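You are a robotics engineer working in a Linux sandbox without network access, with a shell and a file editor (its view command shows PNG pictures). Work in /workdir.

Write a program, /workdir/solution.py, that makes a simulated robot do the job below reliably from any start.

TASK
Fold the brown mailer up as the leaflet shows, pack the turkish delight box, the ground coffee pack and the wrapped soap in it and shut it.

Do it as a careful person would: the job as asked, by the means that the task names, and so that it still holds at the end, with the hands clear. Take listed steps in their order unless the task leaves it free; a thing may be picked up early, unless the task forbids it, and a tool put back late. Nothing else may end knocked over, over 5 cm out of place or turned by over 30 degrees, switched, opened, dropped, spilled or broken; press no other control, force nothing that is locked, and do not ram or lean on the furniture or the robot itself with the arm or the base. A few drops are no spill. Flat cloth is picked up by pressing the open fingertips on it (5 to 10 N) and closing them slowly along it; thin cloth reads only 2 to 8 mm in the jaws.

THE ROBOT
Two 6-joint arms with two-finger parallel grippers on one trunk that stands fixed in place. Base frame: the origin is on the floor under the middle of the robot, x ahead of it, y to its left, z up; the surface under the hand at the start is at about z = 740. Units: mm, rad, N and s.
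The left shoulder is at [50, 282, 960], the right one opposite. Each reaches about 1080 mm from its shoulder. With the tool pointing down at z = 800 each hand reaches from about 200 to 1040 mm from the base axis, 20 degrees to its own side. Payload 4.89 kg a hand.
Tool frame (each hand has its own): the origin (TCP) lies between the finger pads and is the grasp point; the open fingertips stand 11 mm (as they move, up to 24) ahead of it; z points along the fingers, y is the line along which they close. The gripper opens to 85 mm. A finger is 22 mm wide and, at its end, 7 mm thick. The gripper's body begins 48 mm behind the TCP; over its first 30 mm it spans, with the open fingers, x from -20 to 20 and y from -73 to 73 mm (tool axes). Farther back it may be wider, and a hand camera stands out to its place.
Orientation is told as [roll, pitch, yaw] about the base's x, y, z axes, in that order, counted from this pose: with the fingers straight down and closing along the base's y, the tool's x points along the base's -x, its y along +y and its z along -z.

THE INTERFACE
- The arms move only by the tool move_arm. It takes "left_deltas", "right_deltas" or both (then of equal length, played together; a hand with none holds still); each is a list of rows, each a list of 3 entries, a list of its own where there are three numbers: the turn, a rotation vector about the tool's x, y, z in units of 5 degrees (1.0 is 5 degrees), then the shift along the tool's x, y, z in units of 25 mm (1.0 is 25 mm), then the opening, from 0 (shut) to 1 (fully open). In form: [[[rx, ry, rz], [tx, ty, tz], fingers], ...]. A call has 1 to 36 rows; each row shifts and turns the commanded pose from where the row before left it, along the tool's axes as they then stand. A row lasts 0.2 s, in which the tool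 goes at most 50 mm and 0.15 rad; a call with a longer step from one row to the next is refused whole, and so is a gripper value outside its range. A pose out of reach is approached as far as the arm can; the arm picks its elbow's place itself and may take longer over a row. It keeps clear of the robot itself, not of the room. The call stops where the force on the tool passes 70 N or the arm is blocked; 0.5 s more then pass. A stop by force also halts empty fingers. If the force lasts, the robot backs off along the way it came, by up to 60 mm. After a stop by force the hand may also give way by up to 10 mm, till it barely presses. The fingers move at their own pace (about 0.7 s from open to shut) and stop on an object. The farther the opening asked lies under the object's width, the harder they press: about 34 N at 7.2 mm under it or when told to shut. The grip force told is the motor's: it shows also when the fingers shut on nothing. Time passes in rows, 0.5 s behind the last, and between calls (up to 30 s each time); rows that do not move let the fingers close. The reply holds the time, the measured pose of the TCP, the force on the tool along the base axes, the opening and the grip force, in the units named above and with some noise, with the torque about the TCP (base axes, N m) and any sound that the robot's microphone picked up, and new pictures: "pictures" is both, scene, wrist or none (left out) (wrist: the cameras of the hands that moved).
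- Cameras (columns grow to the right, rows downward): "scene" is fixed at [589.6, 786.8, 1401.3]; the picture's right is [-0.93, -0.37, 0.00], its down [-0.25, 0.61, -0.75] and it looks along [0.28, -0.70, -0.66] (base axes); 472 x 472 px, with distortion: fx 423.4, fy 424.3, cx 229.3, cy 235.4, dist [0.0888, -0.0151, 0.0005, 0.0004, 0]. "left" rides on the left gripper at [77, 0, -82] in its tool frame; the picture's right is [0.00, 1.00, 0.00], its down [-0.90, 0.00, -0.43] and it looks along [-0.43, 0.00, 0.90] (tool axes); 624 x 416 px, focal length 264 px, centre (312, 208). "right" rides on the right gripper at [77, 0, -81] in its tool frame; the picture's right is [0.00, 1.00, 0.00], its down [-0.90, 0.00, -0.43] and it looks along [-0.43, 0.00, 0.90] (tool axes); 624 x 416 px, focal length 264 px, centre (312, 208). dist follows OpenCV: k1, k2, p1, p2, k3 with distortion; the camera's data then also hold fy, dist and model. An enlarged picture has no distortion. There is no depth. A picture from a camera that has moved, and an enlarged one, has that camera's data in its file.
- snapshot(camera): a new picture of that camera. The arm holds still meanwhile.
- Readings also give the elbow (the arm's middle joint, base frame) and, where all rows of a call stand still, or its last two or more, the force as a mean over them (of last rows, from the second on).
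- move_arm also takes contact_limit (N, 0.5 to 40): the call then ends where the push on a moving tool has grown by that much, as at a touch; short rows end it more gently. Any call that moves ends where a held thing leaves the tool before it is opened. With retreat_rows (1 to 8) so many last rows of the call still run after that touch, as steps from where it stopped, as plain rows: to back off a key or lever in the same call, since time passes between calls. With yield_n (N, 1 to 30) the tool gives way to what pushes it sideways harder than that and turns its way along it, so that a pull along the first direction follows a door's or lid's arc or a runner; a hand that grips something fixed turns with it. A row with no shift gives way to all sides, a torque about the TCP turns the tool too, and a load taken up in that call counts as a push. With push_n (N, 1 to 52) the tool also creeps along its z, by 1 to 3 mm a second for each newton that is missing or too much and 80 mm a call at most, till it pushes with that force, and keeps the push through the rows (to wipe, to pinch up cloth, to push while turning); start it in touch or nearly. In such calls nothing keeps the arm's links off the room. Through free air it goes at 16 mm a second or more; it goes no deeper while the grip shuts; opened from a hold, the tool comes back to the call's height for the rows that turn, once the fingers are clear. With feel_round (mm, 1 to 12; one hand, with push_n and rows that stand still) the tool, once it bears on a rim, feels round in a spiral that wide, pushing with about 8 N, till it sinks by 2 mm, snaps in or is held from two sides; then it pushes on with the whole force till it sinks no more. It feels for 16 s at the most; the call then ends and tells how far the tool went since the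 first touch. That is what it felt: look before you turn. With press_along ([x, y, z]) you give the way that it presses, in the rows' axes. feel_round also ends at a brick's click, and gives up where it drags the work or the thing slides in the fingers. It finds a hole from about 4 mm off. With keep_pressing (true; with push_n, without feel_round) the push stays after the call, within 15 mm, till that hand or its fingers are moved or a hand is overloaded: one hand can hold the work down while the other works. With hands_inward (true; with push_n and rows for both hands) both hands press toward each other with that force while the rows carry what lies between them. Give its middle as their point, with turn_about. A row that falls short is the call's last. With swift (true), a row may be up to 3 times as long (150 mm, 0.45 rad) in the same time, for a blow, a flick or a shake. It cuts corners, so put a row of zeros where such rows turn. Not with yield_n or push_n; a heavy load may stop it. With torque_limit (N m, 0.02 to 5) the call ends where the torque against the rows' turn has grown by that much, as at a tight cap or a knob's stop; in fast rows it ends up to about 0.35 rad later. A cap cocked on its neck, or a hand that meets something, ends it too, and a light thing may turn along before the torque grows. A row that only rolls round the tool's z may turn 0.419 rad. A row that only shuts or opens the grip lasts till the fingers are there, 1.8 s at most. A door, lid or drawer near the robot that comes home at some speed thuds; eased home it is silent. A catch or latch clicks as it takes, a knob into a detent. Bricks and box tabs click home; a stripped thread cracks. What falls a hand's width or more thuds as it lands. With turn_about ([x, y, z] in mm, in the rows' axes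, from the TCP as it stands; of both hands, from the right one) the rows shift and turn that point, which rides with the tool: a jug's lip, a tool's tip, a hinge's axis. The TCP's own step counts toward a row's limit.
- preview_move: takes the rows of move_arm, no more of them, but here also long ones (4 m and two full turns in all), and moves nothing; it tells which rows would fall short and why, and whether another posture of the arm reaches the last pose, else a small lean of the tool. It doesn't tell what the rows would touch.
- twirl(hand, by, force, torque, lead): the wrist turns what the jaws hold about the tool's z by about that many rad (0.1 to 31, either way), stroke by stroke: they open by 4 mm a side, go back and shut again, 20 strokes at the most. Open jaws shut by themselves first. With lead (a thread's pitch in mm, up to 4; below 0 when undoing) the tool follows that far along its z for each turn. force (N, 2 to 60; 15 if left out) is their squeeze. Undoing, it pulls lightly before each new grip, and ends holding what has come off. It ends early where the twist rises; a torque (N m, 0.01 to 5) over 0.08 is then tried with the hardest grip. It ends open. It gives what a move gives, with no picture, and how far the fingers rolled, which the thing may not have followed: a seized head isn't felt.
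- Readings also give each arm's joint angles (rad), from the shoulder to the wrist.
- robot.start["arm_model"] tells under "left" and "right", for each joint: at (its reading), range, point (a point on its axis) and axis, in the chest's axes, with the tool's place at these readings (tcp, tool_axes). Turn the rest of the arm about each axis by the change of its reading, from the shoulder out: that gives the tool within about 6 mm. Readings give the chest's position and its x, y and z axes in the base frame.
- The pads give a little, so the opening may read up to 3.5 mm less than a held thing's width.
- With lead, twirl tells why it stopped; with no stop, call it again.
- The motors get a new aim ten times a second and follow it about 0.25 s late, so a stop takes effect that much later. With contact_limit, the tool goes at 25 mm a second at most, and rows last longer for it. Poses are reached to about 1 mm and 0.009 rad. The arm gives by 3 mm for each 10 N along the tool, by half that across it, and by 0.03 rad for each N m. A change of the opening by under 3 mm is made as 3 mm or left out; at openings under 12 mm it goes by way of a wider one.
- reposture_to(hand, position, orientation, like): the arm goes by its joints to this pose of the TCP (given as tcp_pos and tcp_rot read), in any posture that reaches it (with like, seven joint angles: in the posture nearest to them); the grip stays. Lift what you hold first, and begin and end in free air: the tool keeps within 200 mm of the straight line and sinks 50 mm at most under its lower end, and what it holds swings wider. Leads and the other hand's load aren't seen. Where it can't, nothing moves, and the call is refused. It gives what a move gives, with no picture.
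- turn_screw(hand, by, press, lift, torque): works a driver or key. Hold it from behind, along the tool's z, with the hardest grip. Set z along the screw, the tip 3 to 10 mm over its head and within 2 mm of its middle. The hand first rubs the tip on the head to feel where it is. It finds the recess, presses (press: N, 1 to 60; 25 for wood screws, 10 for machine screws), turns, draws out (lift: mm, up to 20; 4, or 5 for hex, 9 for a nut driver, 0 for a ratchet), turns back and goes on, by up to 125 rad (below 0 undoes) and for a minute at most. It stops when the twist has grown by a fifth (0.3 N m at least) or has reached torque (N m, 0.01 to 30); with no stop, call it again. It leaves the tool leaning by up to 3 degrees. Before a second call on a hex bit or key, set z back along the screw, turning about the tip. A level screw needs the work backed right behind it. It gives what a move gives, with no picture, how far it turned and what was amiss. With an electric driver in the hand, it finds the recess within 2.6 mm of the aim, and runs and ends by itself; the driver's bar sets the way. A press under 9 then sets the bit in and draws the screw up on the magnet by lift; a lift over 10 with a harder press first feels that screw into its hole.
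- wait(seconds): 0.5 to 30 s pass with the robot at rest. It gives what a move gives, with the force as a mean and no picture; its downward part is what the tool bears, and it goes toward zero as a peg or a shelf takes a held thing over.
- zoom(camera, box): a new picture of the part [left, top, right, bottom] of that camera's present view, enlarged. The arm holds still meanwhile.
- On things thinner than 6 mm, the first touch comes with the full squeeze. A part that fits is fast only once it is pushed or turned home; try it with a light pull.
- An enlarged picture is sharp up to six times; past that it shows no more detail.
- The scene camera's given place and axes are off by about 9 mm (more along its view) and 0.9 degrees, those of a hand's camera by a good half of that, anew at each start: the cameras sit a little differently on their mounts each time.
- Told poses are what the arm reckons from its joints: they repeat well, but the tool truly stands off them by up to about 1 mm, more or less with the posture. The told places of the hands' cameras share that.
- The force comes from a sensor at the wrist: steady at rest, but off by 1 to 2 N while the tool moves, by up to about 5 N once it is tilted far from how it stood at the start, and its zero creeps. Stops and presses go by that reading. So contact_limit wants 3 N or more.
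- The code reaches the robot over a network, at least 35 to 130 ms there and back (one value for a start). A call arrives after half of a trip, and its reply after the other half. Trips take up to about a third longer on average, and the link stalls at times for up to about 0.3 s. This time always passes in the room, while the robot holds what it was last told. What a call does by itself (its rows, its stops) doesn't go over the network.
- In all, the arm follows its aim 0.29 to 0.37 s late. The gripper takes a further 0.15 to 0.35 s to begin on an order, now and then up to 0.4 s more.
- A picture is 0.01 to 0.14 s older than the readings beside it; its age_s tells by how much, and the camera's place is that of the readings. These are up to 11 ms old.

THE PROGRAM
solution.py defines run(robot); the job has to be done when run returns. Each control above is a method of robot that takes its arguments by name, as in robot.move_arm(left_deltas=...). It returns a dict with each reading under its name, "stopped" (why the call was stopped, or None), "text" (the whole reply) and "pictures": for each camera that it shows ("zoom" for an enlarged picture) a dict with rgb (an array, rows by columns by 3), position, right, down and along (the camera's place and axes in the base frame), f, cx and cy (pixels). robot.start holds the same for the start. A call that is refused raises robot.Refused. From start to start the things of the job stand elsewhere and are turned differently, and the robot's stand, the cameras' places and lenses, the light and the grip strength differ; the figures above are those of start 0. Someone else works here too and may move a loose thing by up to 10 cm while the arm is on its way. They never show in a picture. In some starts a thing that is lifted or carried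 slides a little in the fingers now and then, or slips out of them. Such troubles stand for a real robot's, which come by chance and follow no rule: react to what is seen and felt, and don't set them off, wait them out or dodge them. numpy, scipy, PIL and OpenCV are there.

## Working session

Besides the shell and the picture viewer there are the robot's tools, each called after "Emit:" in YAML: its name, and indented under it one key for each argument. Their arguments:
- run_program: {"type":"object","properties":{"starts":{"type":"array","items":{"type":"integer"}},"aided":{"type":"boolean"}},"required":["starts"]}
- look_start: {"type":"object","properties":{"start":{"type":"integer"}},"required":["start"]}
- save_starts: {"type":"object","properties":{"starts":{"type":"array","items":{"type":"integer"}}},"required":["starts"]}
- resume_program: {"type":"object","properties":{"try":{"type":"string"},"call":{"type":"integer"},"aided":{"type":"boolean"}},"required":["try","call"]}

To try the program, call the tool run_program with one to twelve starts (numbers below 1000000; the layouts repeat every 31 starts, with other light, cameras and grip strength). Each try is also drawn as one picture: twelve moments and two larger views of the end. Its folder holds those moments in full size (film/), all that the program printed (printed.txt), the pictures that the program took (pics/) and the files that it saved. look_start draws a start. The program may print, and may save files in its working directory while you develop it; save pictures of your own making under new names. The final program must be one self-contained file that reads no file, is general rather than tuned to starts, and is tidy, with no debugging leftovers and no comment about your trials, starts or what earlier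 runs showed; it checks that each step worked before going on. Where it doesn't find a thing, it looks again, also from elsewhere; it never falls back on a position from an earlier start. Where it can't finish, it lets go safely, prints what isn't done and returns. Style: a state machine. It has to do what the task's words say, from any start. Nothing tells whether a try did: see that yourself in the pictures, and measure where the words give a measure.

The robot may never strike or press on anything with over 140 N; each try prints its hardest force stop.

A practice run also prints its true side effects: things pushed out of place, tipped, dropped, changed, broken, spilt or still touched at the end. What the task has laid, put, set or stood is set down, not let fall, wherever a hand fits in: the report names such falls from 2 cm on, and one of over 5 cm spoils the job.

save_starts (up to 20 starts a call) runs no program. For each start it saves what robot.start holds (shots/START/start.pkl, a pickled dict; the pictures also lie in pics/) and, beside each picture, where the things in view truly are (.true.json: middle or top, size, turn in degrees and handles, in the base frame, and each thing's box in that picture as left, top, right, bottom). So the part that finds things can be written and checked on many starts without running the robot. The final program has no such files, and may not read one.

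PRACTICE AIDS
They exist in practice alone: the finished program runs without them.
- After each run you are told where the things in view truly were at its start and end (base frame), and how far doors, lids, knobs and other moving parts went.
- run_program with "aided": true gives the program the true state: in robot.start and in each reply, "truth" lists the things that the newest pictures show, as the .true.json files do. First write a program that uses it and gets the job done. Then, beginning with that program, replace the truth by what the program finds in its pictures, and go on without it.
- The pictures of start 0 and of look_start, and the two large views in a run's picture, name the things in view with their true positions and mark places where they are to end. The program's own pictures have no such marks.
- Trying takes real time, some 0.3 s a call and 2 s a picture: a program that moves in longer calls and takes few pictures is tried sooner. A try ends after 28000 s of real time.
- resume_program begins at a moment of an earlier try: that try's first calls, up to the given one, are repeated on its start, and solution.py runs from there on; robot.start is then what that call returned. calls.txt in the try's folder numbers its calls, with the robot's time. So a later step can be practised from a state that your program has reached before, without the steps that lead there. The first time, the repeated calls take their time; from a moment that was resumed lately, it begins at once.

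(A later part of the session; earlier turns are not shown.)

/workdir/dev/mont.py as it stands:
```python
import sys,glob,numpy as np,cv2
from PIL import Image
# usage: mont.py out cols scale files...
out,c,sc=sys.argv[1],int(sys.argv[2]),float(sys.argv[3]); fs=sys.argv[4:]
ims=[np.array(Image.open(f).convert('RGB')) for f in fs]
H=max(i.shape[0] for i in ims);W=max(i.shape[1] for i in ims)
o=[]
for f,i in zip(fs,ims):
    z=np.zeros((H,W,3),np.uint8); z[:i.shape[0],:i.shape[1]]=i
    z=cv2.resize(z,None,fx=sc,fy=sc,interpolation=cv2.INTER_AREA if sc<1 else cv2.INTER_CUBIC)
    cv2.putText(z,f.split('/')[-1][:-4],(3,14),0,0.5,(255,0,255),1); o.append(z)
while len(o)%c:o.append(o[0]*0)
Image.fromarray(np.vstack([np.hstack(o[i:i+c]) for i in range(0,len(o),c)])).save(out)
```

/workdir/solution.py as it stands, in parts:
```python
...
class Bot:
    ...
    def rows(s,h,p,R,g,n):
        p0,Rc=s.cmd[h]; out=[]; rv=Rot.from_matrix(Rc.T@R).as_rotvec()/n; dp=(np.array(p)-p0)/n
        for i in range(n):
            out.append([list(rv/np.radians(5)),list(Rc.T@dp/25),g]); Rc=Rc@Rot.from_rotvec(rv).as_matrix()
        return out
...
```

View /workdir/m.png

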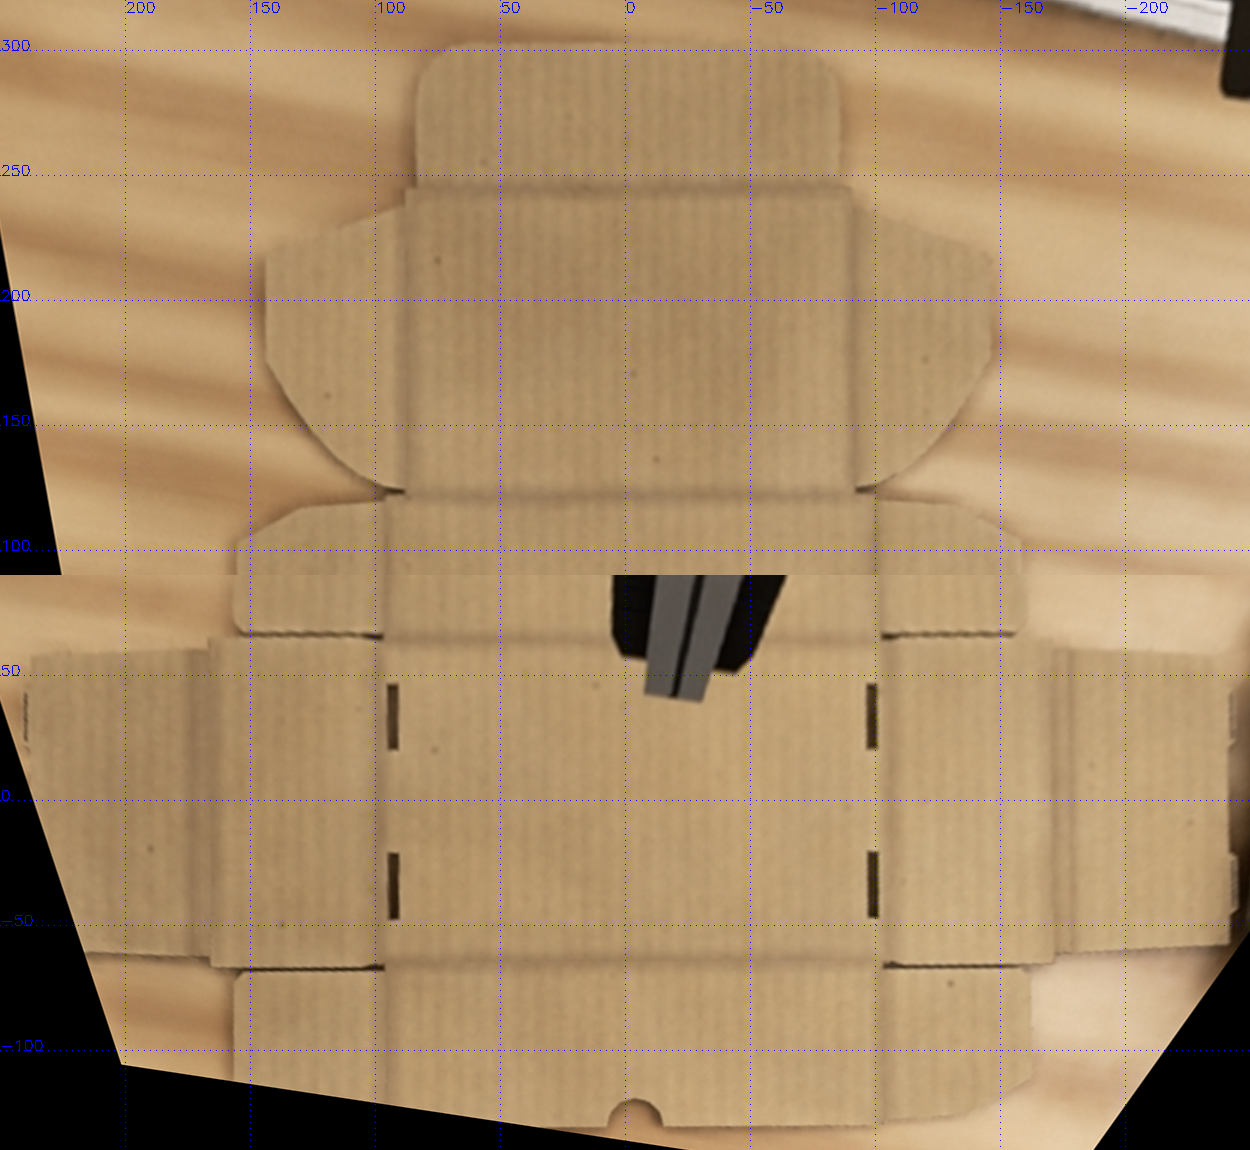

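```bash
cd /workdir; python3 -c "
import importlib
for m in ['mujoco','numba','matplotlib','torch','sklearn','skimage','cv2','scipy']:
    try: print(m, importlib.import_module(m).__version__)
    except Exception as e: print(m,'no')
"; which gcc g++ cc
cat > dev/lib1.py <<'E'
import numpy as np, cv2, pickle, time
from scipy.spatial.transform import Rotation as Rot
from PIL import Image
np.set_printoptions(precision=1,suppress=True,linewidth=200)
R0=np.diag([-1.,1.,-1.]); H=('left','right')
rad=np.radians
def V(*a): return np.array(a,float)
def unit(v): v=np.array(v,float); return v/np.linalg.norm(v)
def rpy2R(r): return Rot.from_euler('xyz',r).as_matrix()@R0
def R2rpy(R): return Rot.from_matrix(R@R0).as_euler('xyz')
def rot(axis,deg): return Rot.from_rotvec(unit({'x':(1,0,0),'y':(0,1,0),'z':(0,0,1)}.get(axis) if isinstance(axis,str) else axis)*rad(deg)).as_matrix()
def ori(yaw=0,lx=0,ly=0):
    "tool turned by yaw about vertical, then leaned so that the hand stands toward (lx,ly) degrees"
    a=np.hypot(lx,ly); L=rot((-ly,lx,0),a) if a else np.eye(3)
    return L@rot('z',yaw)@R0
def ahead(w): 
    return 11+42.5*0+ (np.sqrt(66.6**2-(55-(85-w)/2)**2)-37.55)*13/16
class Bot:
    def __init__(s,robot):
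        s.r=robot; s.last=robot.start; s.T=(V(0,0,0),np.eye(3)); s.truth={}
        s.cmd={h:s.meas(h) for h in H}
        s.g={h:min(85,s.last[h+'_grip_width']) for h in H}
        for h in H:
            if s.last[h+'_finger_force']>5: s.g[h]=0
        s.note(s.last); s.verbose=True
    def note(s,r):
        for t in r.get('truth') or []: s.truth[t['name'].replace('brown mailer ','')]=t
    def frame_from_truth(s):
        t=s.truth['brown mailer']; c=V(*t['centre']); c[2]=740; th=t['yaw']+90
        s.T=(c,rot('z',th)); return c,th
    def meas(s,h): return V(*s.last[h+'_tcp_pos']),rpy2R(s.last[h+'_tcp_rot'])
    def tip(s,h,cmd=False):
        p,R=s.cmd[h] if cmd else s.meas(h)
        return s.T[1].T@(p+R[:,2]*ahead(s.g[h])-s.T[0])
    def R(s,h): return s.T[1].T@s.cmd[h][1]
    def F(s,h): return s.T[1].T@V(*s.last[h+'_wrist_force'])
    def expand(s,h,wps,step):
        "wps: list of (tip in mailer frame, R in mailer frame or None, width or None[, rows])"
        p0,Rc=s.cmd[h]; g=s.g[h]; out=[]
        for w in wps:
            w=list(w)+[None]*(4-len(w))
            R=Rc if w[1] is None else s.T[1]@w[1]
            g1=g if w[2] is None else w[2]
            t0=p0+Rc[:,2]*ahead(g); t1=s.T[0]+s.T[1]@V(*w[0])
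            p=t1-R[:,2]*ahead(g1)
            rv=Rot.from_matrix(Rc.T@R).as_rotvec()
            n=w[3] or int(max(1,np.ceil(max(np.linalg.norm(p-p0),np.linalg.norm(t1-t0))/step-1e-6),np.ceil(np.linalg.norm(rv)/0.13)))
            for i in range(1,n+1):
                Ri=Rc@Rot.from_rotvec(rv*i/n).as_matrix(); gi=g+(g1-g)*i/n
                out.append((t0+(t1-t0)*i/n-Ri[:,2]*ahead(gi),Ri,gi))
            p0,Rc,g=p,R,g1
        return out
    def go(s,left=None,right=None,step=40,tag='',**k):
        P={h:s.expand(h,w,step) for h,w in(('left',left),('right',right)) if w is not None}
        n=max(map(len,P.values()))
        for h in P: P[h]+= [P[h][-1]]*(n-len(P[h]))
        for a in range(0,n,36):
            args={}
            for h in P:
                p0,Rc=s.cmd[h]; rows=[]
                for p,R,g in P[h][a:a+36]:
                    rows.append([list(Rot.from_matrix(Rc.T@R).as_rotvec()/rad(5)),list(Rc.T@(p-p0)/25),float(np.clip(g/85,0,1))]); p0,Rc=p,R
                args[h+'_deltas']=rows; s.cmd[h]=(p0,Rc); s.g[h]=g
            kk=dict(k)
            if a+36<n: kk.pop('pictures',None)
            s.last=s.r.move_arm(**args,**kk); s.note(s.last)
            odd=[l for l in s.last['text'].split('\n') if not l.startswith(('t:','left_','right_','chest','truth'))]
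            if odd: print('   TEXT',' | '.join(odd)[:420])
            if s.last['stopped'] or 'push_n' in k or 'yield_n' in k or any('short' in o for o in odd):
                for h in P: s.cmd[h]=s.meas(h)
                if s.last['stopped']: break
        if s.verbose:
            print(tag,'t%.0f'%s.last['t'],*[f"{h[0]}: tip{s.tip(h)} e{s.tip(h)-s.tip(h,1)} F{s.F(h)} w{s.last[h+'_grip_width']}" for h in P],s.last['stopped'] or '')
        return s.last
    def wait(s,t=0.5):
        s.last=s.r.wait(seconds=t); print('  wait',*[f"{h[0]}: tip{s.tip(h)} F{s.F(h)}" for h in H])
    def look(s,cam='scene',box=None,tag=''):
        r=s.r.zoom(camera=cam,box=box) if box else s.r.snapshot(camera=cam)
        s.note(r); a={t['name'].replace('brown mailer ',''):t for t in r.get('truth') or []}
        sh=lambda k:''.join(w[0] for w in k.split()).upper()
        print('  look',tag,(a['brown mailer']['centre'],a['brown mailer']['yaw']+90,a['brown mailer']['tilt']) if 'brown mailer' in a else '',' '.join(f"{sh(k)}={t['now']:.0f}" for k,t in sorted(a.items()) if abs(t.get('now',0))>0.9))
        return r
E
cat dev/lib1.py > solution.py; cat >> solution.py <<'E'
def run(robot):
    b=Bot(robot); b.frame_from_truth(); b.T=(b.T[0],rot('z',8.8))
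    b.go(left=[((-135,50,40),ori(90,0,0),0)],right=[((10,-50,30),ori(20,-10,-30),0)])
    b.wait()
    b.go(right=[((10,-50,-5),)],contact_limit=4,step=2); b.wait()
    p=b.tip('right'); b.go(right=[(p,)]*3); b.go(right=[(p-(0,0,3),)]*3); b.go(right=[(p-(0,0,3),)]*3)
    b.go(left=[((-140,50,10),)]); b.go(left=[((-140,50,-5),)],contact_limit=4,step=1); b.wait()
    p=b.tip('left')
    for dz in (0,0.5,1,1.5): b.go(left=[(p+(0,0,dz),)]*3)
    z=0.8
    b.go(left=[((-138,50,z),)]); b.go(left=[((-120,50,z),)],contact_limit=4,step=1); b.wait()
    p=b.tip('left'); b.look()
    for a in (5,10,20,30,45):
        b.go(left=[(p+(0.5+63*(1-np.cos(rad(a))),0,63*np.sin(rad(a))),)]*3); b.look()
E
```

```text
mujoco 3.10.0
numba no
matplotlib no
torch no
sklearn no
skimage no
cv2 4.12.0
scipy 1.16.1which: no gcc in (/usr/local/sbin:/usr/local/bin:/usr/sbin:/usr/bin:/sbin:/bin)
which: no g++ in (/usr/local/sbin:/usr/local/bin:/usr/sbin:/usr/bin:/sbin:/bin)
which: no cc in (/usr/local/sbin:/usr/local/bin:/usr/sbin:/usr/bin:/sbin:/bin)
```

Emit:
run_program:
  starts: [0]
  aided: true

```text
start 0: the program ran to its end; ended at 40 s after 28 calls; force stops 0; side effects: parcel is still touched; picture: runs/005_start0/film.png
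truly, at the start (base frame, mm): brown mailer middle [773.0, 206.0, 741.0], turned -81.0 degrees; turkish delight box middle [710.0, -120.0, 755.0], turned -90.0 degrees; brown mailer inside top [777.0, 207.0, 743.0], turned -81.0 degrees; ground coffee pack middle [775.0, -215.0, 754.0], turned -90.0 degrees; wrapped soap middle [835.0, -115.0, 754.0], turned -90.0 degrees; brown mailer front wall middle [682.0, 192.0, 741.0], turned to 0.0 degrees (shut 90.0, open 0.0); brown mailer left front ear middle [664.0, 313.0, 741.0], turned to -0.0 degrees (shut 90.0, open 0.0); brown mailer left outer wall middle [753.0, 335.0, 741.0], turned to 0.0 degrees (shut 90.0, open 0.0); brown mailer left wall top middle [748.0, 369.0, 741.0], turned to 0.0 degrees (shut 90.0, open 0.0); cream goods tray middle [770.0, -165.0, 747.0], turned -90.0 degrees; brown mailer right front ear middle [701.0, 71.0, 741.0], turned to -0.0 degrees (shut 90.0, open 0.0); brown mailer left inner wall middle [742.0, 403.0, 741.0], turned to 0.0 degrees (shut 90.0, open 0.0); brown mailer back wall middle [865.0, 220.0, 741.0], turned to -0.0 degrees (shut 90.0, open 0.0); brown mailer right outer wall middle [793.0, 78.0, 741.0], turned to 0.0 degrees (shut 90.0, open 0.0); brown mailer left back ear middle [845.0, 341.0, 741.0], turned to 0.0 degrees (shut 90.0, open 0.0); brown mailer right wall top middle [799.0, 43.0, 741.0], turned to 0.0 degrees (shut 90.0, open 0.0)
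truly, at the end (base frame, mm): brown mailer middle [773.0, 206.0, 741.0], turned -81.0 degrees; turkish delight box middle [710.0, -120.0, 755.0], turned -90.0 degrees; brown mailer inside top [777.0, 207.0, 743.0], turned -81.0 degrees; ground coffee pack middle [775.0, -215.0, 754.0], turned -90.0 degrees; wrapped soap middle [835.0, -115.0, 754.0], turned -90.0 degrees; brown mailer right outer wall middle [793.0, 78.0, 741.0], turned to 0.0 degrees (shut 90.0, open 0.0); brown mailer front wall middle [682.0, 192.0, 741.0], turned to 0.0 degrees (shut 90.0, open 0.0); brown mailer right wall top middle [799.0, 43.0, 741.0], turned to -0.0 degrees (shut 90.0, open 0.0); brown mailer left front ear middle [664.0, 313.0, 742.0], turned to -0.0 degrees (shut 90.0, open 0.0); brown mailer right back ear middle [883.0, 99.0, 741.0], turned to 0.0 degrees (shut 90.0, open 0.0); brown mailer back wall middle [865.0, 220.0, 741.0], turned to 0.0 degrees (shut 90.0, open 0.0); brown mailer right front ear middle [701.0, 71.0, 741.0], turned to 0.0 degrees (shut 90.0, open 0.0); brown mailer right inner wall middle [804.0, 9.0, 741.0], turned to -0.0 degrees (shut 90.0, open 0.0); brown mailer left outer wall middle [753.0, 335.0, 741.0], turned to 0.0 degrees (shut 90.0, open 0.0); brown mailer left wall top middle [748.0, 369.0, 741.0], turned to -0.0 degrees (shut 90.0, open 0.0); brown mailer right lid wing middle [973.0, 126.0, 741.0], turned to 0.0 degrees (shut 90.0, open 0.0)
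truly, parts that move: brown mailer front wall turns from 90 (shut) to 0 (open) degrees: 0 at the start, 0 to 0 on the way, 0 at the end; brown mailer left front ear turns from 90 (shut) to 0 (open) degrees: -0 at the start, -0 to -0 on the way, -0 at the end; brown mailer left outer wall turns from 90 (shut) to 0 (open) degrees: 0 at the start, 0 to 0 on the way, 0 at the end; brown mailer left wall top turns from 90 (shut) to 0 (open) degrees: 0 at the start, 0 to 0 on the way, -0 at the end; brown mailer right front ear turns from 90 (shut) to 0 (open) degrees: -0 at the start, -0 to -0 on the way, 0 at the end; brown mailer left inner wall turns from 90 (shut) to 0 (open) degrees: 0 at the start, 0 to 0 on the way, 0 at the end; brown mailer back wall turns from 90 (shut) to 0 (open) degrees: -0 at the start, -0 to -0 on the way, 0 at the end; brown mailer right outer wall turns from 90 (shut) to 0 (open) degrees: 0 at the start, 0 to 0 on the way, 0 at the end
9] w0.0 
   TEXT right joints allow a turn about the tool's z of: [2.967, -2.967]
 t15 r: tip[ 10.6 -49.3  -1.9] e[ 0.2 -0.1  2.2] F[-0.2  3.5  5.8] w0.0 
   TEXT left joints allow a turn about the tool's z of: [4.887, -1.222]
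 t16 l: tip[-141.    49.8   10.2] e[-1.  -0.2  0.2] F[ 0.7 -0.5  0.5] w0.0 
   TEXT left joints allow a turn about the tool's z of: [4.887, -1.222]
 t19 l: tip[-141.    50.2   -4.3] e[-1.   0.2  0.7] F[0.2 0.8 0.5] w0.0 
  wait l: tip[-141.    50.2   -4.3] F[0.3 0.6 0.9] r: tip[ 10.6 -49.3  -1.9] F[0.  3.4 6. ]
   TEXT left joints allow a turn about the tool's z of: [4.887, -1.222]
 t22 l: tip[-141.6   49.9   -4.5] e[-0.7 -0.3 -0.2] F[ 1.1 -0.7  0. ] w0.0 
   TEXT left joints allow a turn about the tool's z of: [4.887, -1.222]
 t23 l: tip[-141.9   49.9   -3.4] e[-1.  -0.3  0.4] F[0.5 0.3 0.3] w0.0 
   TEXT left joints allow a turn about the tool's z of: [4.887, -1.222]
 t25 l: tip[-141.9   49.9   -3.4] e[-1.  -0.3 -0.1] F[0.8 0.2 0.2] w0.0 
   TEXT left joints allow a turn about the tool's z of: [4.887, -1.222]
 t26 l: tip[-141.9   49.9   -3.4] e[-1.  -0.3 -0.6] F[0.7 0.2 0.2] w0.0 
   TEXT left joints allow a turn about the tool's z of: [4.887, -1.222]
 t27 l: tip[-138.4   49.7    1. ] e[-0.4 -0.3  0.2] F[ 0.5  0.  -0.5] w0.0 
   TEXT left joints allow a turn about the tool's z of: [4.712, -1.222]
 t32 l: tip[-120.7   50.2    0.5] e[-0.7  0.2 -0.3] F[-0.1 -0.4 -0.4] w0.0 
  wait l: tip[-120.5   50.2    0.6] F[-0.2 -1.  -0.2] r: tip[ 10.6 -49.3  -1.9] F[0.3 3.2 5.8]
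  look  ([773.0, 206.0, 741.0], 9.0, 0) 
   TEXT left joints allow a turn about the tool's z of: [4.712, -1.222]
 t34 l: tip[-120.7   50.4    6.2] e[-0.9  0.1  0.1] F[-0.6 -0.9 -0.8] w0.0 
  look  ([773.0, 206.0, 741.0], 9.0, 0) 
   TEXT left joints allow a turn about the tool's z of: [4.712, -1.222]
 t36 l: tip[-119.7   50.7   11.1] e[-0.6  0.5 -0.4] F[ 0.3 -0.   0.5] w0.0 
  look  ([773.0, 206.0, 741.0], 9.0, 0) 
   TEXT left joints allow a turn about the tool's z of: [4.712, -1.222]
 t37 l: tip[-117.    50.5   22.3] e[-0.7  0.3  0.2] F[ 0.1 -0.7 -0.7] w0.0 
  look  ([773.0, 206.0, 741.0], 9.0, 0) 
   TEXT left joints allow a turn about the tool's z of: [4.712, -1.222]
 t39 l: tip[-112.1   50.2   32.2] e[-0.5  0.   0.1] F[-0.1 -0.3 -1. ] w0.0 
  look  ([773.0, 206.0, 741.0], 9.0, 0) 
   TEXT left joints allow a turn about the tool's z of: [4.712, -1.222]
 t40 l: tip[-102.7   50.6   44.8] e[-1.1  0.4 -0.3] F[ 0.6 -1.5 -0.9] w0.0 
  look  ([773.0, 206.0, 741.0], 9.0, 0)
```

```bash
cd /workdir; python3 - <<'E'
s=open('dev/lib1.py').read()
s=s.replace("return 11+42.5*0+ (np.sqrt(66.6**2-(55-(85-w)/2)**2)-37.55)*13/16","return 11+np.sqrt(57.5**2-(37-(85-w)/2)**2)-44")
s=s.replace("if not l.startswith(('t:','left_','right_','chest','truth'))]","if not l.startswith(('t:','left_','right_','chest','truth')) and 'joints allow' not in l]")
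s=s.replace("class Bot:","_log=open('log.txt','w')\n_print=print\ndef print(*a): _print(*a,file=_log,flush=True)\nclass Bot:")
open('dev/lib1.py','w').write(s)
E
cat dev/lib1.py > solution.py; cat >> solution.py <<'E'
def run(robot):
    b=Bot(robot); b.frame_from_truth(); b.T=(b.T[0],rot('z',8.8))
    b.go(left=[((-135,50,40),ori(90,0,0),0)],right=[((10,-50,30),ori(20,-10,-30),0)])
    b.go(right=[((10,-50,12),)]); b.go(right=[((10,-50,0),)],contact_limit=4,step=1); b.wait()
    p=b.tip('right'); b.go(right=[(p,)]*3); b.go(right=[(p-(0,0,3),)]*3); b.go(right=[(p-(0,0,3),)]*3)
    b.go(left=[((-140,50,5),)]); b.go(left=[((-140,50,-5),)],contact_limit=4,step=0.5); b.wait()
    p=b.tip('left')
    for dz in (0,0.5,1,1.5): b.go(left=[(p+(0,0,dz),)]*3)
    z=p[2]+1.2
    b.go(left=[((-138,50,z),)]); b.go(left=[((-120,50,z),)],contact_limit=4,step=1); b.wait()
    p=b.tip('left'); b.look()
    for a in (5,10,20,30,45):
        b.go(left=[(p+(0.5+63*(1-np.cos(rad(a))),0,63*np.sin(rad(a))),)]*3); b.look()
E
```

```text
(no output)
```

Emit:
run_program:
  starts: [0]
  aided: true

```text
start 0: the program ran to its end; ended at 37 s after 28 calls; force stops 0; side effects: parcel is still touched; picture: runs/006_start0/film.png
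truly, at the start (base frame, mm): brown mailer middle [773.0, 206.0, 741.0], turned -81.0 degrees; turkish delight box middle [710.0, -120.0, 755.0], turned -90.0 degrees; brown mailer inside top [777.0, 207.0, 743.0], turned -81.0 degrees; ground coffee pack middle [775.0, -215.0, 754.0], turned -90.0 degrees; wrapped soap middle [835.0, -115.0, 754.0], turned -90.0 degrees; brown mailer front wall middle [682.0, 192.0, 741.0], turned to 0.0 degrees (shut 90.0, open 0.0); brown mailer left front ear middle [664.0, 313.0, 741.0], turned to -0.0 degrees (shut 90.0, open 0.0); brown mailer left outer wall middle [753.0, 335.0, 741.0], turned to 0.0 degrees (shut 90.0, open 0.0); brown mailer left wall top middle [748.0, 369.0, 741.0], turned to 0.0 degrees (shut 90.0, open 0.0); cream goods tray middle [770.0, -165.0, 747.0], turned -90.0 degrees; brown mailer right front ear middle [701.0, 71.0, 741.0], turned to -0.0 degrees (shut 90.0, open 0.0); brown mailer left inner wall middle [742.0, 403.0, 741.0], turned to 0.0 degrees (shut 90.0, open 0.0); brown mailer back wall middle [865.0, 220.0, 741.0], turned to -0.0 degrees (shut 90.0, open 0.0); brown mailer right outer wall middle [793.0, 78.0, 741.0], turned to 0.0 degrees (shut 90.0, open 0.0); brown mailer left back ear middle [845.0, 341.0, 741.0], turned to 0.0 degrees (shut 90.0, open 0.0); brown mailer right wall top middle [799.0, 43.0, 741.0], turned to 0.0 degrees (shut 90.0, open 0.0)
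truly, at the end (base frame, mm): brown mailer middle [773.0, 206.0, 741.0], turned -81.0 degrees; turkish delight box middle [710.0, -120.0, 755.0], turned -90.0 degrees; brown mailer inside top [777.0, 207.0, 743.0], turned -81.0 degrees; ground coffee pack middle [775.0, -215.0, 754.0], turned -90.0 degrees; wrapped soap middle [835.0, -115.0, 754.0], turned -90.0 degrees; brown mailer right outer wall middle [793.0, 78.0, 741.0], turned to 0.0 degrees (shut 90.0, open 0.0); brown mailer front wall middle [682.0, 192.0, 741.0], turned to 0.0 degrees (shut 90.0, open 0.0); brown mailer left front ear middle [664.0, 313.0, 742.0], turned to 0.0 degrees (shut 90.0, open 0.0); brown mailer right wall top middle [799.0, 43.0, 741.0], turned to -0.0 degrees (shut 90.0, open 0.0); brown mailer right back ear middle [883.0, 99.0, 742.0], turned to 0.0 degrees (shut 90.0, open 0.0); brown mailer back wall middle [865.0, 220.0, 741.0], turned to 0.0 degrees (shut 90.0, open 0.0); brown mailer right front ear middle [701.0, 71.0, 742.0], turned to 0.0 degrees (shut 90.0, open 0.0); brown mailer right inner wall middle [804.0, 9.0, 741.0], turned to -0.0 degrees (shut 90.0, open 0.0); brown mailer left outer wall middle [753.0, 334.0, 741.0], turned to 0.0 degrees (shut 90.0, open 0.0); brown mailer left wall top middle [748.0, 369.0, 741.0], turned to -0.0 degrees (shut 90.0, open 0.0); brown mailer right lid wing middle [973.0, 126.0, 741.0], turned to 0.0 degrees (shut 90.0, open 0.0)
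truly, parts that move: brown mailer front wall turns from 90 (shut) to 0 (open) degrees: 0 at the start, 0 to 0 on the way, 0 at the end; brown mailer left front ear turns from 90 (shut) to 0 (open) degrees: -0 at the start, -0 to -0 on the way, 0 at the end; brown mailer left outer wall turns from 90 (shut) to 0 (open) degrees: 0 at the start, 0 to 0 on the way, 0 at the end; brown mailer left wall top turns from 90 (shut) to 0 (open) degrees: 0 at the start, 0 to 0 on the way, -0 at the end; brown mailer right front ear turns from 90 (shut) to 0 (open) degrees: -0 at the start, -0 to -0 on the way, 0 at the end; brown mailer left inner wall turns from 90 (shut) to 0 (open) degrees: 0 at the start, 0 to 0 on the way, 0 at the end; brown mailer back wall turns from 90 (shut) to 0 (open) degrees: -0 at the start, -0 to -0 on the way, 0 at the end; brown mailer right outer wall turns from 90 (shut) to 0 (open) degrees: 0 at the start, 0 to 0 on the way, 0 at the end
```

```bash
cd /workdir; d=$(ls -d runs/* | tail -1); ls $d; cat $d/log.txt
```

```text
calls.txt
film
film.png
log.txt
pics
printed.txt
solution.py
 t4 l: tip[-135.1   49.6   40. ] e[-0.1 -0.4 -0. ] F[0.5 0.  0.3] w0.0 r: tip[  9.7 -49.5  30.7] e[-0.3  0.5  0.7] F[0.4 3.2 0.5] w0.0 
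 t5 r: tip[  9.9 -49.7  12.1] e[-0.1  0.3  0.1] F[0.6 3.1 0.3] w0.0 
   TEXT stopped in row 10 (right hand): the force on the tool changed by as much as was asked; the commanded pose now lies on the row's line, as far along as the tool got
 t7 r: tip[  9.8 -49.7   7. ] e[0. 0. 0.] F[0.2 3.4 2.2] w0.0 stopped in row 10 (right hand): the force on the tool changed by as much as was asked; the commanded pose now lies on the row's line, as far along as the tool got
  wait l: tip[-135.    49.8   39.8] F[ 0.6 -0.3  0.2] r: tip[  9.8 -49.7   7.1] F[0.7 3.2 1.9]
 t10 r: tip[  9.8 -49.7   7.1] e[0. 0. 0.] F[0.7 3.3 2.2] w0.0 
 t11 r: tip[  9.9 -49.8   6.2] e[ 0.1 -0.1  2.1] F[-0.2  3.1  5. ] w0.0 
 t12 r: tip[  9.9 -49.8   6.2] e[ 0.1 -0.1  2.1] F[-0.3  2.9  5. ] w0.0 
 t14 l: tip[-140.    49.5    5.1] e[-0.  -0.5  0.1] F[ 0.5 -0.3  0. ] w0.0 
   TEXT stopped in row 16 (left hand): the force on the tool changed by as much as was asked; the commanded pose now lies on the row's line, as far along as the tool got
 t17 l: tip[-140.4   49.4   -0.3] e[0. 0. 0.] F[1.  0.1 0.3] w0.0 stopped in row 16 (left hand): the force on the tool changed by as much as was asked; the commanded pose now lies on the row's line, as far along as the tool got
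  wait l: tip[-140.4   49.4   -0.3] F[ 0.7 -0.  -0.1] r: tip[  9.9 -49.8   6.7] F[0.8 3.4 2.5]
 t20 l: tip[-140.4   49.4   -0.3] e[0. 0. 0.] F[ 0.7  0.2 -0.2] w0.0 
 t21 l: tip[-140.4   49.4   -0.3] e[ 0.   0.  -0.5] F[0.7 0.2 0.3] w0.0 
 t23 l: tip[-139.5   49.8    0.9] e[1.  0.4 0.2] F[ 1.  -0.4  0. ] w0.0 
 t24 l: tip[-139.5   49.8    0.8] e[ 1.   0.4 -0.4] F[ 0.9 -0.1  0.1] w0.0 
 t25 l: tip[-137.7   50.3    0.8] e[ 0.3  0.3 -0.1] F[ 0.3 -0.7 -0.5] w0.0 
   TEXT stopped in row 11 (left hand): the force on the tool changed by as much as was asked; the commanded pose now lies on the row's line, as far along as the tool got
 t28 l: tip[-128.2   50.6    2.4] e[0. 0. 0.] F[0.5 1.  3. ] w0.0 stopped in row 11 (left hand): the force on the tool changed by as much as was asked; the commanded pose now lies on the row's line, as far along as the tool got
  wait l: tip[-128.2   50.6    2.4] F[0.1 0.8 2.8] r: tip[  9.9 -49.8   7. ] F[0.6 3.1 1. ]
  look  ([773.0, 206.0, 741.0], 9.0, 0) 
 t31 l: tip[-128.4   50.4    6.4] e[-0.9 -0.2 -1.5] F[ 0.4 -0.4 -0.2] w0.0 
  look  ([773.0, 206.0, 741.0], 9.0, 0) 
 t32 l: tip[-127.3   50.9   11.6] e[-0.5  0.4 -1.7] F[-0.3  0.6 -1.2] w0.0 
  look  ([773.0, 206.0, 741.0], 9.0, 0) 
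 t34 l: tip[-125.4   50.3   21.9] e[-1.6 -0.2 -2. ] F[ 0.4  0.3 -0.4] w0.0 
  look  ([773.0, 206.0, 741.0], 9.0, 0) 
 t35 l: tip[-120.3   50.7   32.3] e[-1.1  0.2 -1.6] F[ 0.1 -0.1 -0.2] w0.0 
  look  ([773.0, 206.0, 741.0], 9.0, 0) 
 t37 l: tip[-110.4   50.6   45.1] e[-1.2  0.1 -1.8] F[ 0.2  0.9 -0.5] w0.0 
  look  ([773.0, 206.0, 741.0], 9.0, 0) 
```

```bash
cd /workdir; cat >> dev/lib1.py <<'E'
    def aim(s,cam,pt,half,tag=''):
        "zoom on a mailer-frame point"
        P=s.T[0]+s.T[1]@V(*pt); c=s.r.start['pictures'][cam]
        pos,A=V(*c['position']),np.array([c['right'],c['down'],c['along']])
        if cam!='scene':
            p0,Ra=V(*s.r.start[cam+'_tcp_pos']),rpy2R(s.r.start[cam+'_tcp_rot']); p,R=s.meas(cam)
            pos=p+R@Ra.T@(pos-p0); A=A@Ra@R.T
        q=A@(P-pos); u=c['cx']+c['f']*q[0]/q[2]; v=c['cy']+c['f']*q[1]/q[2]; h=half*c['f']/q[2]; Hh,W=c['rgb'].shape[:2]; w=h*W/Hh
        u=np.clip(u,w,W-w); v=np.clip(v,h,Hh-h)
        return s.look(cam,[int(max(0,u-w)),int(max(0,v-h)),int(min(W,u+w)),int(min(Hh,v+h))],tag)
    def hold(s,h,N):
        s.go(**{h:[(s.tip(h,1),)]*6},push_n=N,keep_pressing=True,tag='hold')
E
sed -i "s/s.last\['stopped'\] or '')/(s.last['stopped'] or '')[:18])/" dev/lib1.py
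cat dev/lib1.py > solution.py; cat >> solution.py <<'E'
def run(robot):
    b=Bot(robot); b.frame_from_truth(); b.T=(b.T[0],rot('z',8.8))
    b.go(left=[((-140,50,40),ori(0,0,0),0)],right=[((-30,-70,30),ori(90,0,-30),0)])
    b.go(right=[((-30,-70,8),)]); b.hold('right',15)
    for name,R,w,x0,z in [('flatside',ori(0),0,-137,-0.6),('back',ori(90),0,-134,-0.6),('back hi',ori(90),0,-134,0.3)]:
        print(name)
        b.go(left=[((x0-2,50,20),R,w),((x0-2,50,z),),((x0-2,50,z),)])
        for i in range(8):
            b.go(left=[((x0+i,50,z),)]*2)
            if i==2: b.aim('right',(-124,50,5),25)
        b.aim('right',(-124,50,5),25); b.wait()
        b.go(left=[((x0+7,50,10),)],step=2);b.look()
        b.go(left=[((x0-10,50,10),)])
E
```

```text
(no output)
```

Emit:
run_program:
  starts: [0]
  aided: true

```text
start 0: the program ran to its end; ended at 56 s after 48 calls; force stops 0; side effects: parcel is still touched; picture: runs/007_start0/film.png
truly, at the start (base frame, mm): brown mailer middle [773.0, 206.0, 741.0], turned -81.0 degrees; turkish delight box middle [710.0, -120.0, 755.0], turned -90.0 degrees; brown mailer inside top [777.0, 207.0, 743.0], turned -81.0 degrees; ground coffee pack middle [775.0, -215.0, 754.0], turned -90.0 degrees; wrapped soap middle [835.0, -115.0, 754.0], turned -90.0 degrees; brown mailer front wall middle [682.0, 192.0, 741.0], turned to 0.0 degrees (shut 90.0, open 0.0); brown mailer left front ear middle [664.0, 313.0, 741.0], turned to -0.0 degrees (shut 90.0, open 0.0); brown mailer left outer wall middle [753.0, 335.0, 741.0], turned to 0.0 degrees (shut 90.0, open 0.0); brown mailer left wall top middle [748.0, 369.0, 741.0], turned to 0.0 degrees (shut 90.0, open 0.0); cream goods tray middle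 [770.0, -165.0, 747.0], turned -90.0 degrees; brown mailer right front ear middle [701.0, 71.0, 741.0], turned to -0.0 degrees (shut 90.0, open 0.0); brown mailer left inner wall middle [742.0, 403.0, 741.0], turned to 0.0 degrees (shut 90.0, open 0.0); brown mailer back wall middle [865.0, 220.0, 741.0], turned to -0.0 degrees (shut 90.0, open 0.0); brown mailer right outer wall middle [793.0, 78.0, 741.0], turned to 0.0 degrees (shut 90.0, open 0.0); brown mailer left back ear middle [845.0, 341.0, 741.0], turned to 0.0 degrees (shut 90.0, open 0.0); brown mailer right wall top middle [799.0, 43.0, 741.0], turned to 0.0 degrees (shut 90.0, open 0.0)
truly, at the end (base frame, mm): brown mailer middle [776.0, 209.0, 741.0], turned -82.0 degrees; turkish delight box middle [710.0, -120.0, 755.0], turned -90.0 degrees; brown mailer inside top [780.0, 210.0, 743.0], turned -82.0 degrees; ground coffee pack middle [775.0, -215.0, 754.0], turned -90.0 degrees; wrapped soap middle [835.0, -115.0, 754.0], turned -90.0 degrees; brown mailer right outer wall middle [793.0, 81.0, 742.0], turned to 0.0 degrees (shut 90.0, open 0.0); brown mailer front wall middle [684.0, 197.0, 742.0], turned to 0.8 degrees (shut 90.0, open 0.0); brown mailer right front ear middle [702.0, 76.0, 742.0], turned to 0.0 degrees (shut 90.0, open 0.0); brown mailer right wall top middle [798.0, 46.0, 742.0], turned to -0.0 degrees (shut 90.0, open 0.0); brown mailer left front ear middle [668.0, 318.0, 742.0], turned to -0.0 degrees (shut 90.0, open 0.0); brown mailer right inner wall middle [803.0, 12.0, 742.0], turned to -0.0 degrees (shut 90.0, open 0.0); brown mailer right back ear middle [883.0, 100.0, 741.0], turned to 0.0 degrees (shut 90.0, open 0.0); brown mailer back wall middle [868.0,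 222.0, 742.0], turned to -0.0 degrees (shut 90.0, open 0.0); brown mailer left outer wall middle [758.0, 338.0, 742.0], turned to -0.0 degrees (shut 90.0, open 0.0); brown mailer left wall top middle [754.0, 373.0, 742.0], turned to -0.0 degrees (shut 90.0, open 0.0); brown mailer left inner wall middle [749.0, 407.0, 742.0], turned to -0.0 degrees (shut 90.0, open 0.0)
truly, parts that move: brown mailer front wall turns from 90 (shut) to 0 (open) degrees: 0 at the start, 0 to 0.8 on the way, 0.8 at the end; brown mailer left front ear turns from 90 (shut) to 0 (open) degrees: -0 at the start, -0 to -0 on the way, -0 at the end; brown mailer left outer wall turns from 90 (shut) to 0 (open) degrees: 0 at the start, 0 to 0 on the way, -0 at the end; brown mailer left wall top turns from 90 (shut) to 0 (open) degrees: 0 at the start, 0 to 0 on the way, -0 at the end; brown mailer right front ear turns from 90 (shut) to 0 (open) degrees: -0 at the start, -0 to -0 on the way, 0 at the end; brown mailer left inner wall turns from 90 (shut) to 0 (open) degrees: 0 at the start, 0 to 0 on the way, -0 at the end; brown mailer back wall turns from 90 (shut) to 0 (open) degrees: -0 at the start, -0 to -0 on the way, -0 at the end; brown mailer right outer wall turns from 90 (shut) to 0 (open) degrees: 0 at the start, 0 to 0 on the way, 0 at the end
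```

```bash
cd /workdir; d=$(ls -d runs/* | tail -1); cat $d/log.txt; python3 dev/mont.py m.png 3 0.8 $d/pics/*zoom.png
```

```text
 t4 l: tip[-140.1   49.6   40.2] e[-0.1 -0.4  0.2] F[ 0.3 -0.1 -0.5] w0.0 r: tip[-30.7 -69.1  30.5] e[-0.7  0.9  0.5] F[0.6 3.3 0.1] w0.0 
 t5 r: tip[-30.4 -69.9   8.4] e[-0.4  0.1  0.4] F[0.4 3.3 0.4] w0.0 
hold t7 r: tip[-28.8 -66.5   7.1] e[0. 0. 0.] F[-1.1 -3.2 14.6] w0.0 
flatside
 t8 l: tip[-139.8   49.6   -0.2] e[-0.8 -0.4  0.4] F[0.9 0.2 0.8] w0.0 
 t9 l: tip[-137.5   50.     0.1] e[-0.5 -0.   0.7] F[0.3 0.8 0.2] w0.0 
 t10 l: tip[-136.3   50.2   -0.1] e[-0.3  0.2  0.5] F[0.  0.3 0.6] w0.0 
 t12 l: tip[-135.4   49.4   -0. ] e[-0.4 -0.6  0.6] F[-0.6  0.9  0.3] w0.0 
  look  ([774.0, 208.0, 741.0], 9.0, 0) 
 t13 l: tip[-134.7   49.3   -0.6] e[-0.7 -0.7 -0. ] F[-0.5  0.4  0.6] w0.0 
 t14 l: tip[-134.1   50.    -0. ] e[-1.1 -0.   0.6] F[-2.5  0.1  0.1] w0.0 
 t15 l: tip[-134.    50.1   -0. ] e[-2.   0.1  0.6] F[-2.5  0.8  0.4] w0.0 
 t17 l: tip[-133.1   50.5   -0. ] e[-2.1  0.5  0.6] F[-3.8  1.8  0.1] w0.0 
 t18 l: tip[-132.3   50.1   -0.2] e[-2.3  0.1  0.4] F[-5.   2.1  0.4] w0.0 
  look  ([776.0, 209.0, 741.0], 8.0, 0) 
  wait l: tip[-132.    50.3   -0.2] F[-4.1  1.9  0.3] r: tip[-27.7 -65.6   7. ] F[ 0.6 -0.5 15.9]
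 t21 l: tip[-130.2   50.2   10.5] e[-0.2  0.2  0.5] F[ 0.1 -0.8 -0.7] w0.0 
  look  ([776.0, 209.0, 741.0], 8.0, 0) 
 t22 l: tip[-146.9   50.    10.1] e[0.1 0.  0.1] F[ 1.1 -0.7  0.3] w0.0 
back
 t26 l: tip[-137.    49.7    0.4] e[-1.  -0.3  1. ] F[0.4 0.1 0.3] w0.0 
 t27 l: tip[-134.8   49.8   -0. ] e[-0.8 -0.2  0.6] F[ 0.4  0.7 -0.3] w0.0 
 t28 l: tip[-134.1   50.3    0.1] e[-1.1  0.3  0.7] F[ 0.4  0.5 -0.8] w0.0 
 t30 l: tip[-132.5   49.8    0.3] e[-0.5 -0.2  0.9] F[ 0.5 -0.2 -1.1] w0.0 
  look  ([776.0, 209.0, 741.0], 8.0, 0) 
 t31 l: tip[-131.9   49.7    0.5] e[-0.9 -0.3  1.1] F[ 0.4 -0.4 -1.1] w0.0 
 t32 l: tip[-130.9   50.4    0.6] e[-0.9  0.4  1.2] F[ 0.7 -0.6 -0.5] w0.0 
 t33 l: tip[-129.7   49.9    0.4] e[-0.7 -0.1  1. ] F[ 0.5 -0.7 -0.1] w0.0 
 t35 l: tip[-128.7   50.4    0.8] e[-0.7  0.4  1.4] F[ 0.2  0.2 -0.2] w0.0 
 t36 l: tip[-127.9   50.2    0.1] e[-0.9  0.2  0.7] F[-0.6  0.4  0.3] w0.0 
  look  ([776.0, 209.0, 741.0], 8.0, 0) 
  wait l: tip[-128.    50.3    0.1] F[-0.3  0.4  0.3] r: tip[-28.  -65.1   7. ] F[ 1.1 -1.  16.2]
 t39 l: tip[-127.8   49.8   11.4] e[-0.8 -0.2  1.4] F[ 0.4 -0.2 -0.4] w0.0 
  look  ([776.0, 209.0, 741.0], 8.0, 0) 
 t40 l: tip[-144.6   49.9   11. ] e[-0.6 -0.1  1. ] F[0.6 0.3 0.8] w0.0 
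back hi
 t42 l: tip[-136.7   49.6    1.2] e[-0.7 -0.4  0.9] F[0.1 0.1 0.7] w0.0 
 t43 l: tip[-135.1   50.2    1.3] e[-1.1  0.2  1. ] F[0.  0.1 0.4] w0.0 
 t44 l: tip[-133.8   50.1    1. ] e[-0.8  0.1  0.7] F[-0.   0.4 -0.1] w0.0 
 t45 l: tip[-133.1   50.1    1.3] e[-1.1  0.1  1. ] F[-0.6  0.4  0.3] w0.0 
  look  ([776.0, 209.0, 741.0], 8.0, 0) 
 t47 l: tip[-131.9   50.2    1.5] e[-0.9  0.2  1.2] F[-0.6  0.2  0.1] w0.0 
 t48 l: tip[-130.8   49.5    1.9] e[-0.8 -0.5  1.6] F[-0.3  0.1 -0.3] w0.0 
 t49 l: tip[-129.6   50.     1.7] e[-0.6  0.   1.4] F[-0.3 -0.3  0. ] w0.0 
 t50 l: tip[-128.8   50.2    1.4] e[-0.8  0.2  1.1] F[0.5 0.1 0.3] w0.0 
 t51 l: tip[-127.8   50.2    1.7] e[-0.8  0.2  1.4] F[-0.3  0.4  0.3] w0.0 
  look  ([776.0, 209.0, 741.0], 8.0, 0) 
  wait l: tip[-127.8   50.2    1.7] F[0.  0.3 0.3] r: tip[-28.1 -64.9   7. ] F[ 1.  -0.4 16.2]
 t54 l: tip[-127.3   49.9   11. ] e[-0.3 -0.1  1. ] F[-0.2  0.6 -0.5] w0.0 
  look  ([776.0, 209.0, 741.0], 8.0, 0) 
 t56 l: tip[-144.4   50.1   10.6] e[-0.4  0.1  0.6] F[ 0.5 -0.3 -0.2] w0.0 
```

View /workdir/m.png

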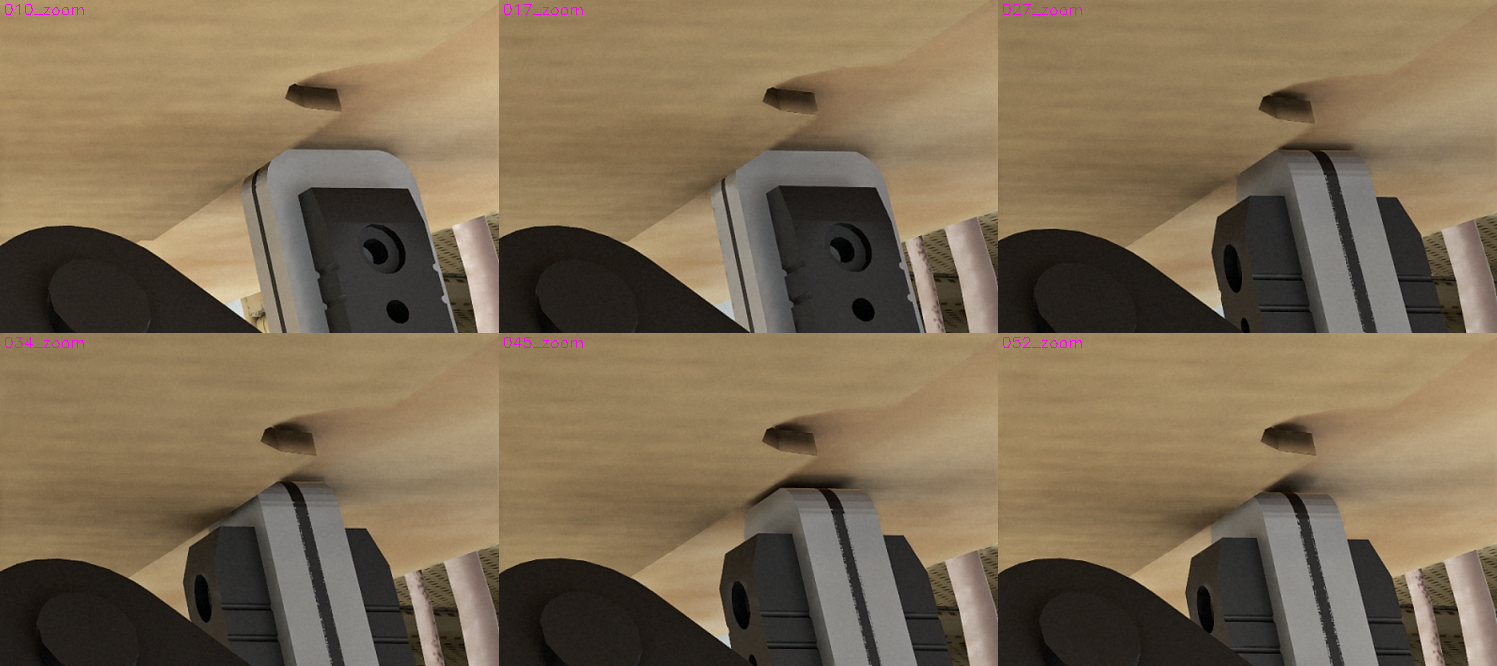

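View /workdir/m.png

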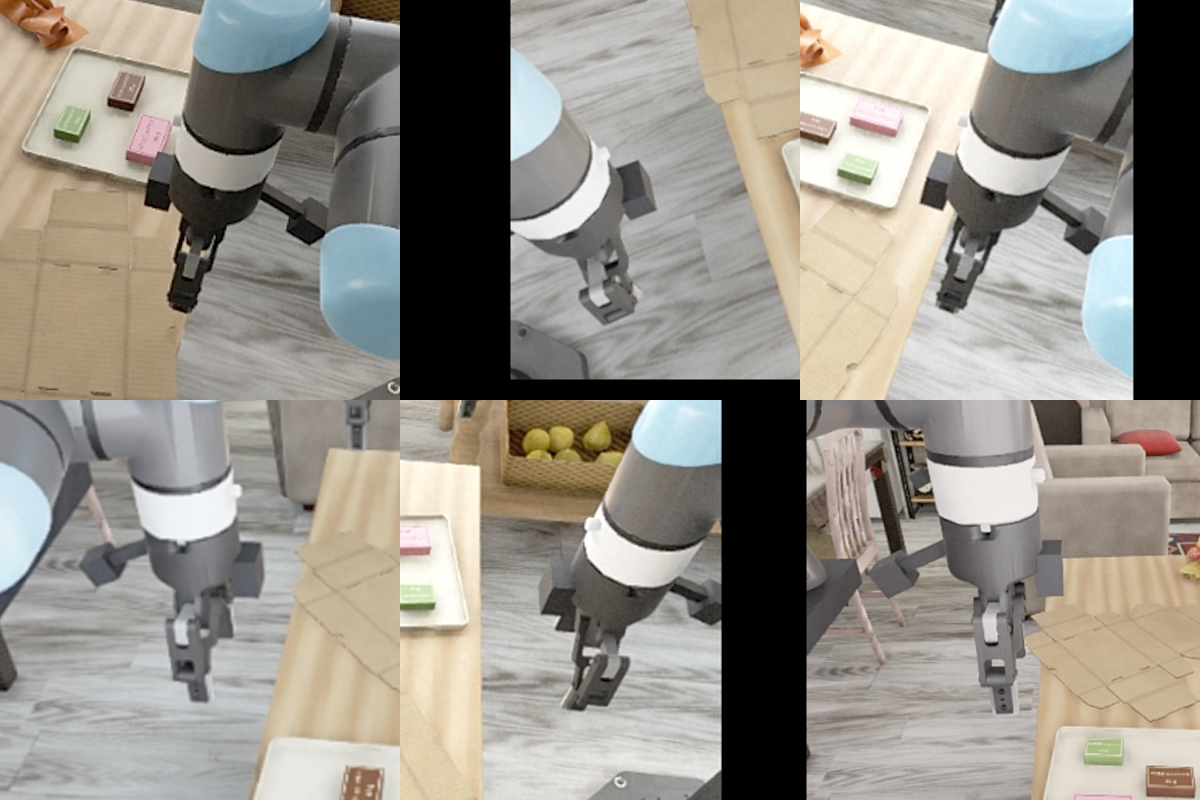

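```bash
cd /workdir; python3 - <<'E'
s=open('dev/lib1.py').read()
s=s.replace("""        s.go(**{h:[(s.tip(h,1),)]*6},push_n=N,keep_pressing=True,tag='hold')""","""        s.go(**{h:[(s.tip(h,1),)]*6},push_n=N,keep_pressing=True,tag='hold',press_along=list(s.cmd[h][1].T@V(0,0,-1)))""")
open('dev/lib1.py','w').write(s)
E
cat dev/lib1.py > solution.py; cat >> solution.py <<'E'
def run(robot):
    b=Bot(robot); b.frame_from_truth(); b.T=(b.T[0],rot('z',8.8))
    b.go(left=[((25,45,30),ori(0,0,0),85)],right=[((-145,-55,60),ori(0,0,0),0)])
    b.go(left=[((25,45,4),)]); b.hold('left',20)
    h='right'; y=-55; z=-0.5
    def mv(*p,**k): b.go(**{h:[(q,) for q in p]},**k)
    mv((-140,y,10),(-140,y,z),(-140,y,z),(-136,y,z))
    x=-133
    mv((x,y,z),(x,y,z),step=1)
    for i in (1,2,3,5,8,12,18):
        mv((x+0.25*i+i*i/126,y,z+i),step=1); b.look(tag=i)
    def arc(a):
        a=rad(a)
        if a<rad(75): return (-61.5-11-63*np.cos(a)-1.5*np.sin(a),y,min(63*np.sin(a)-8,42))
        return (-61.5-11-1.5/np.sin(a)-45/np.tan(a),y,46.5 if a>np.pi/2 else 42)
    for a in (30,60,90,120):
        mv(*[arc(q) for q in np.arange(20,a+1,10)],step=8); b.wait(); b.look(tag=f'at {a}')
        mv(*[arc(q) for q in np.arange(a,19,-10)],step=8); b.look(tag='released')
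    b.wait(20); b.look(tag='later')
E
```

```text
(no output)
```

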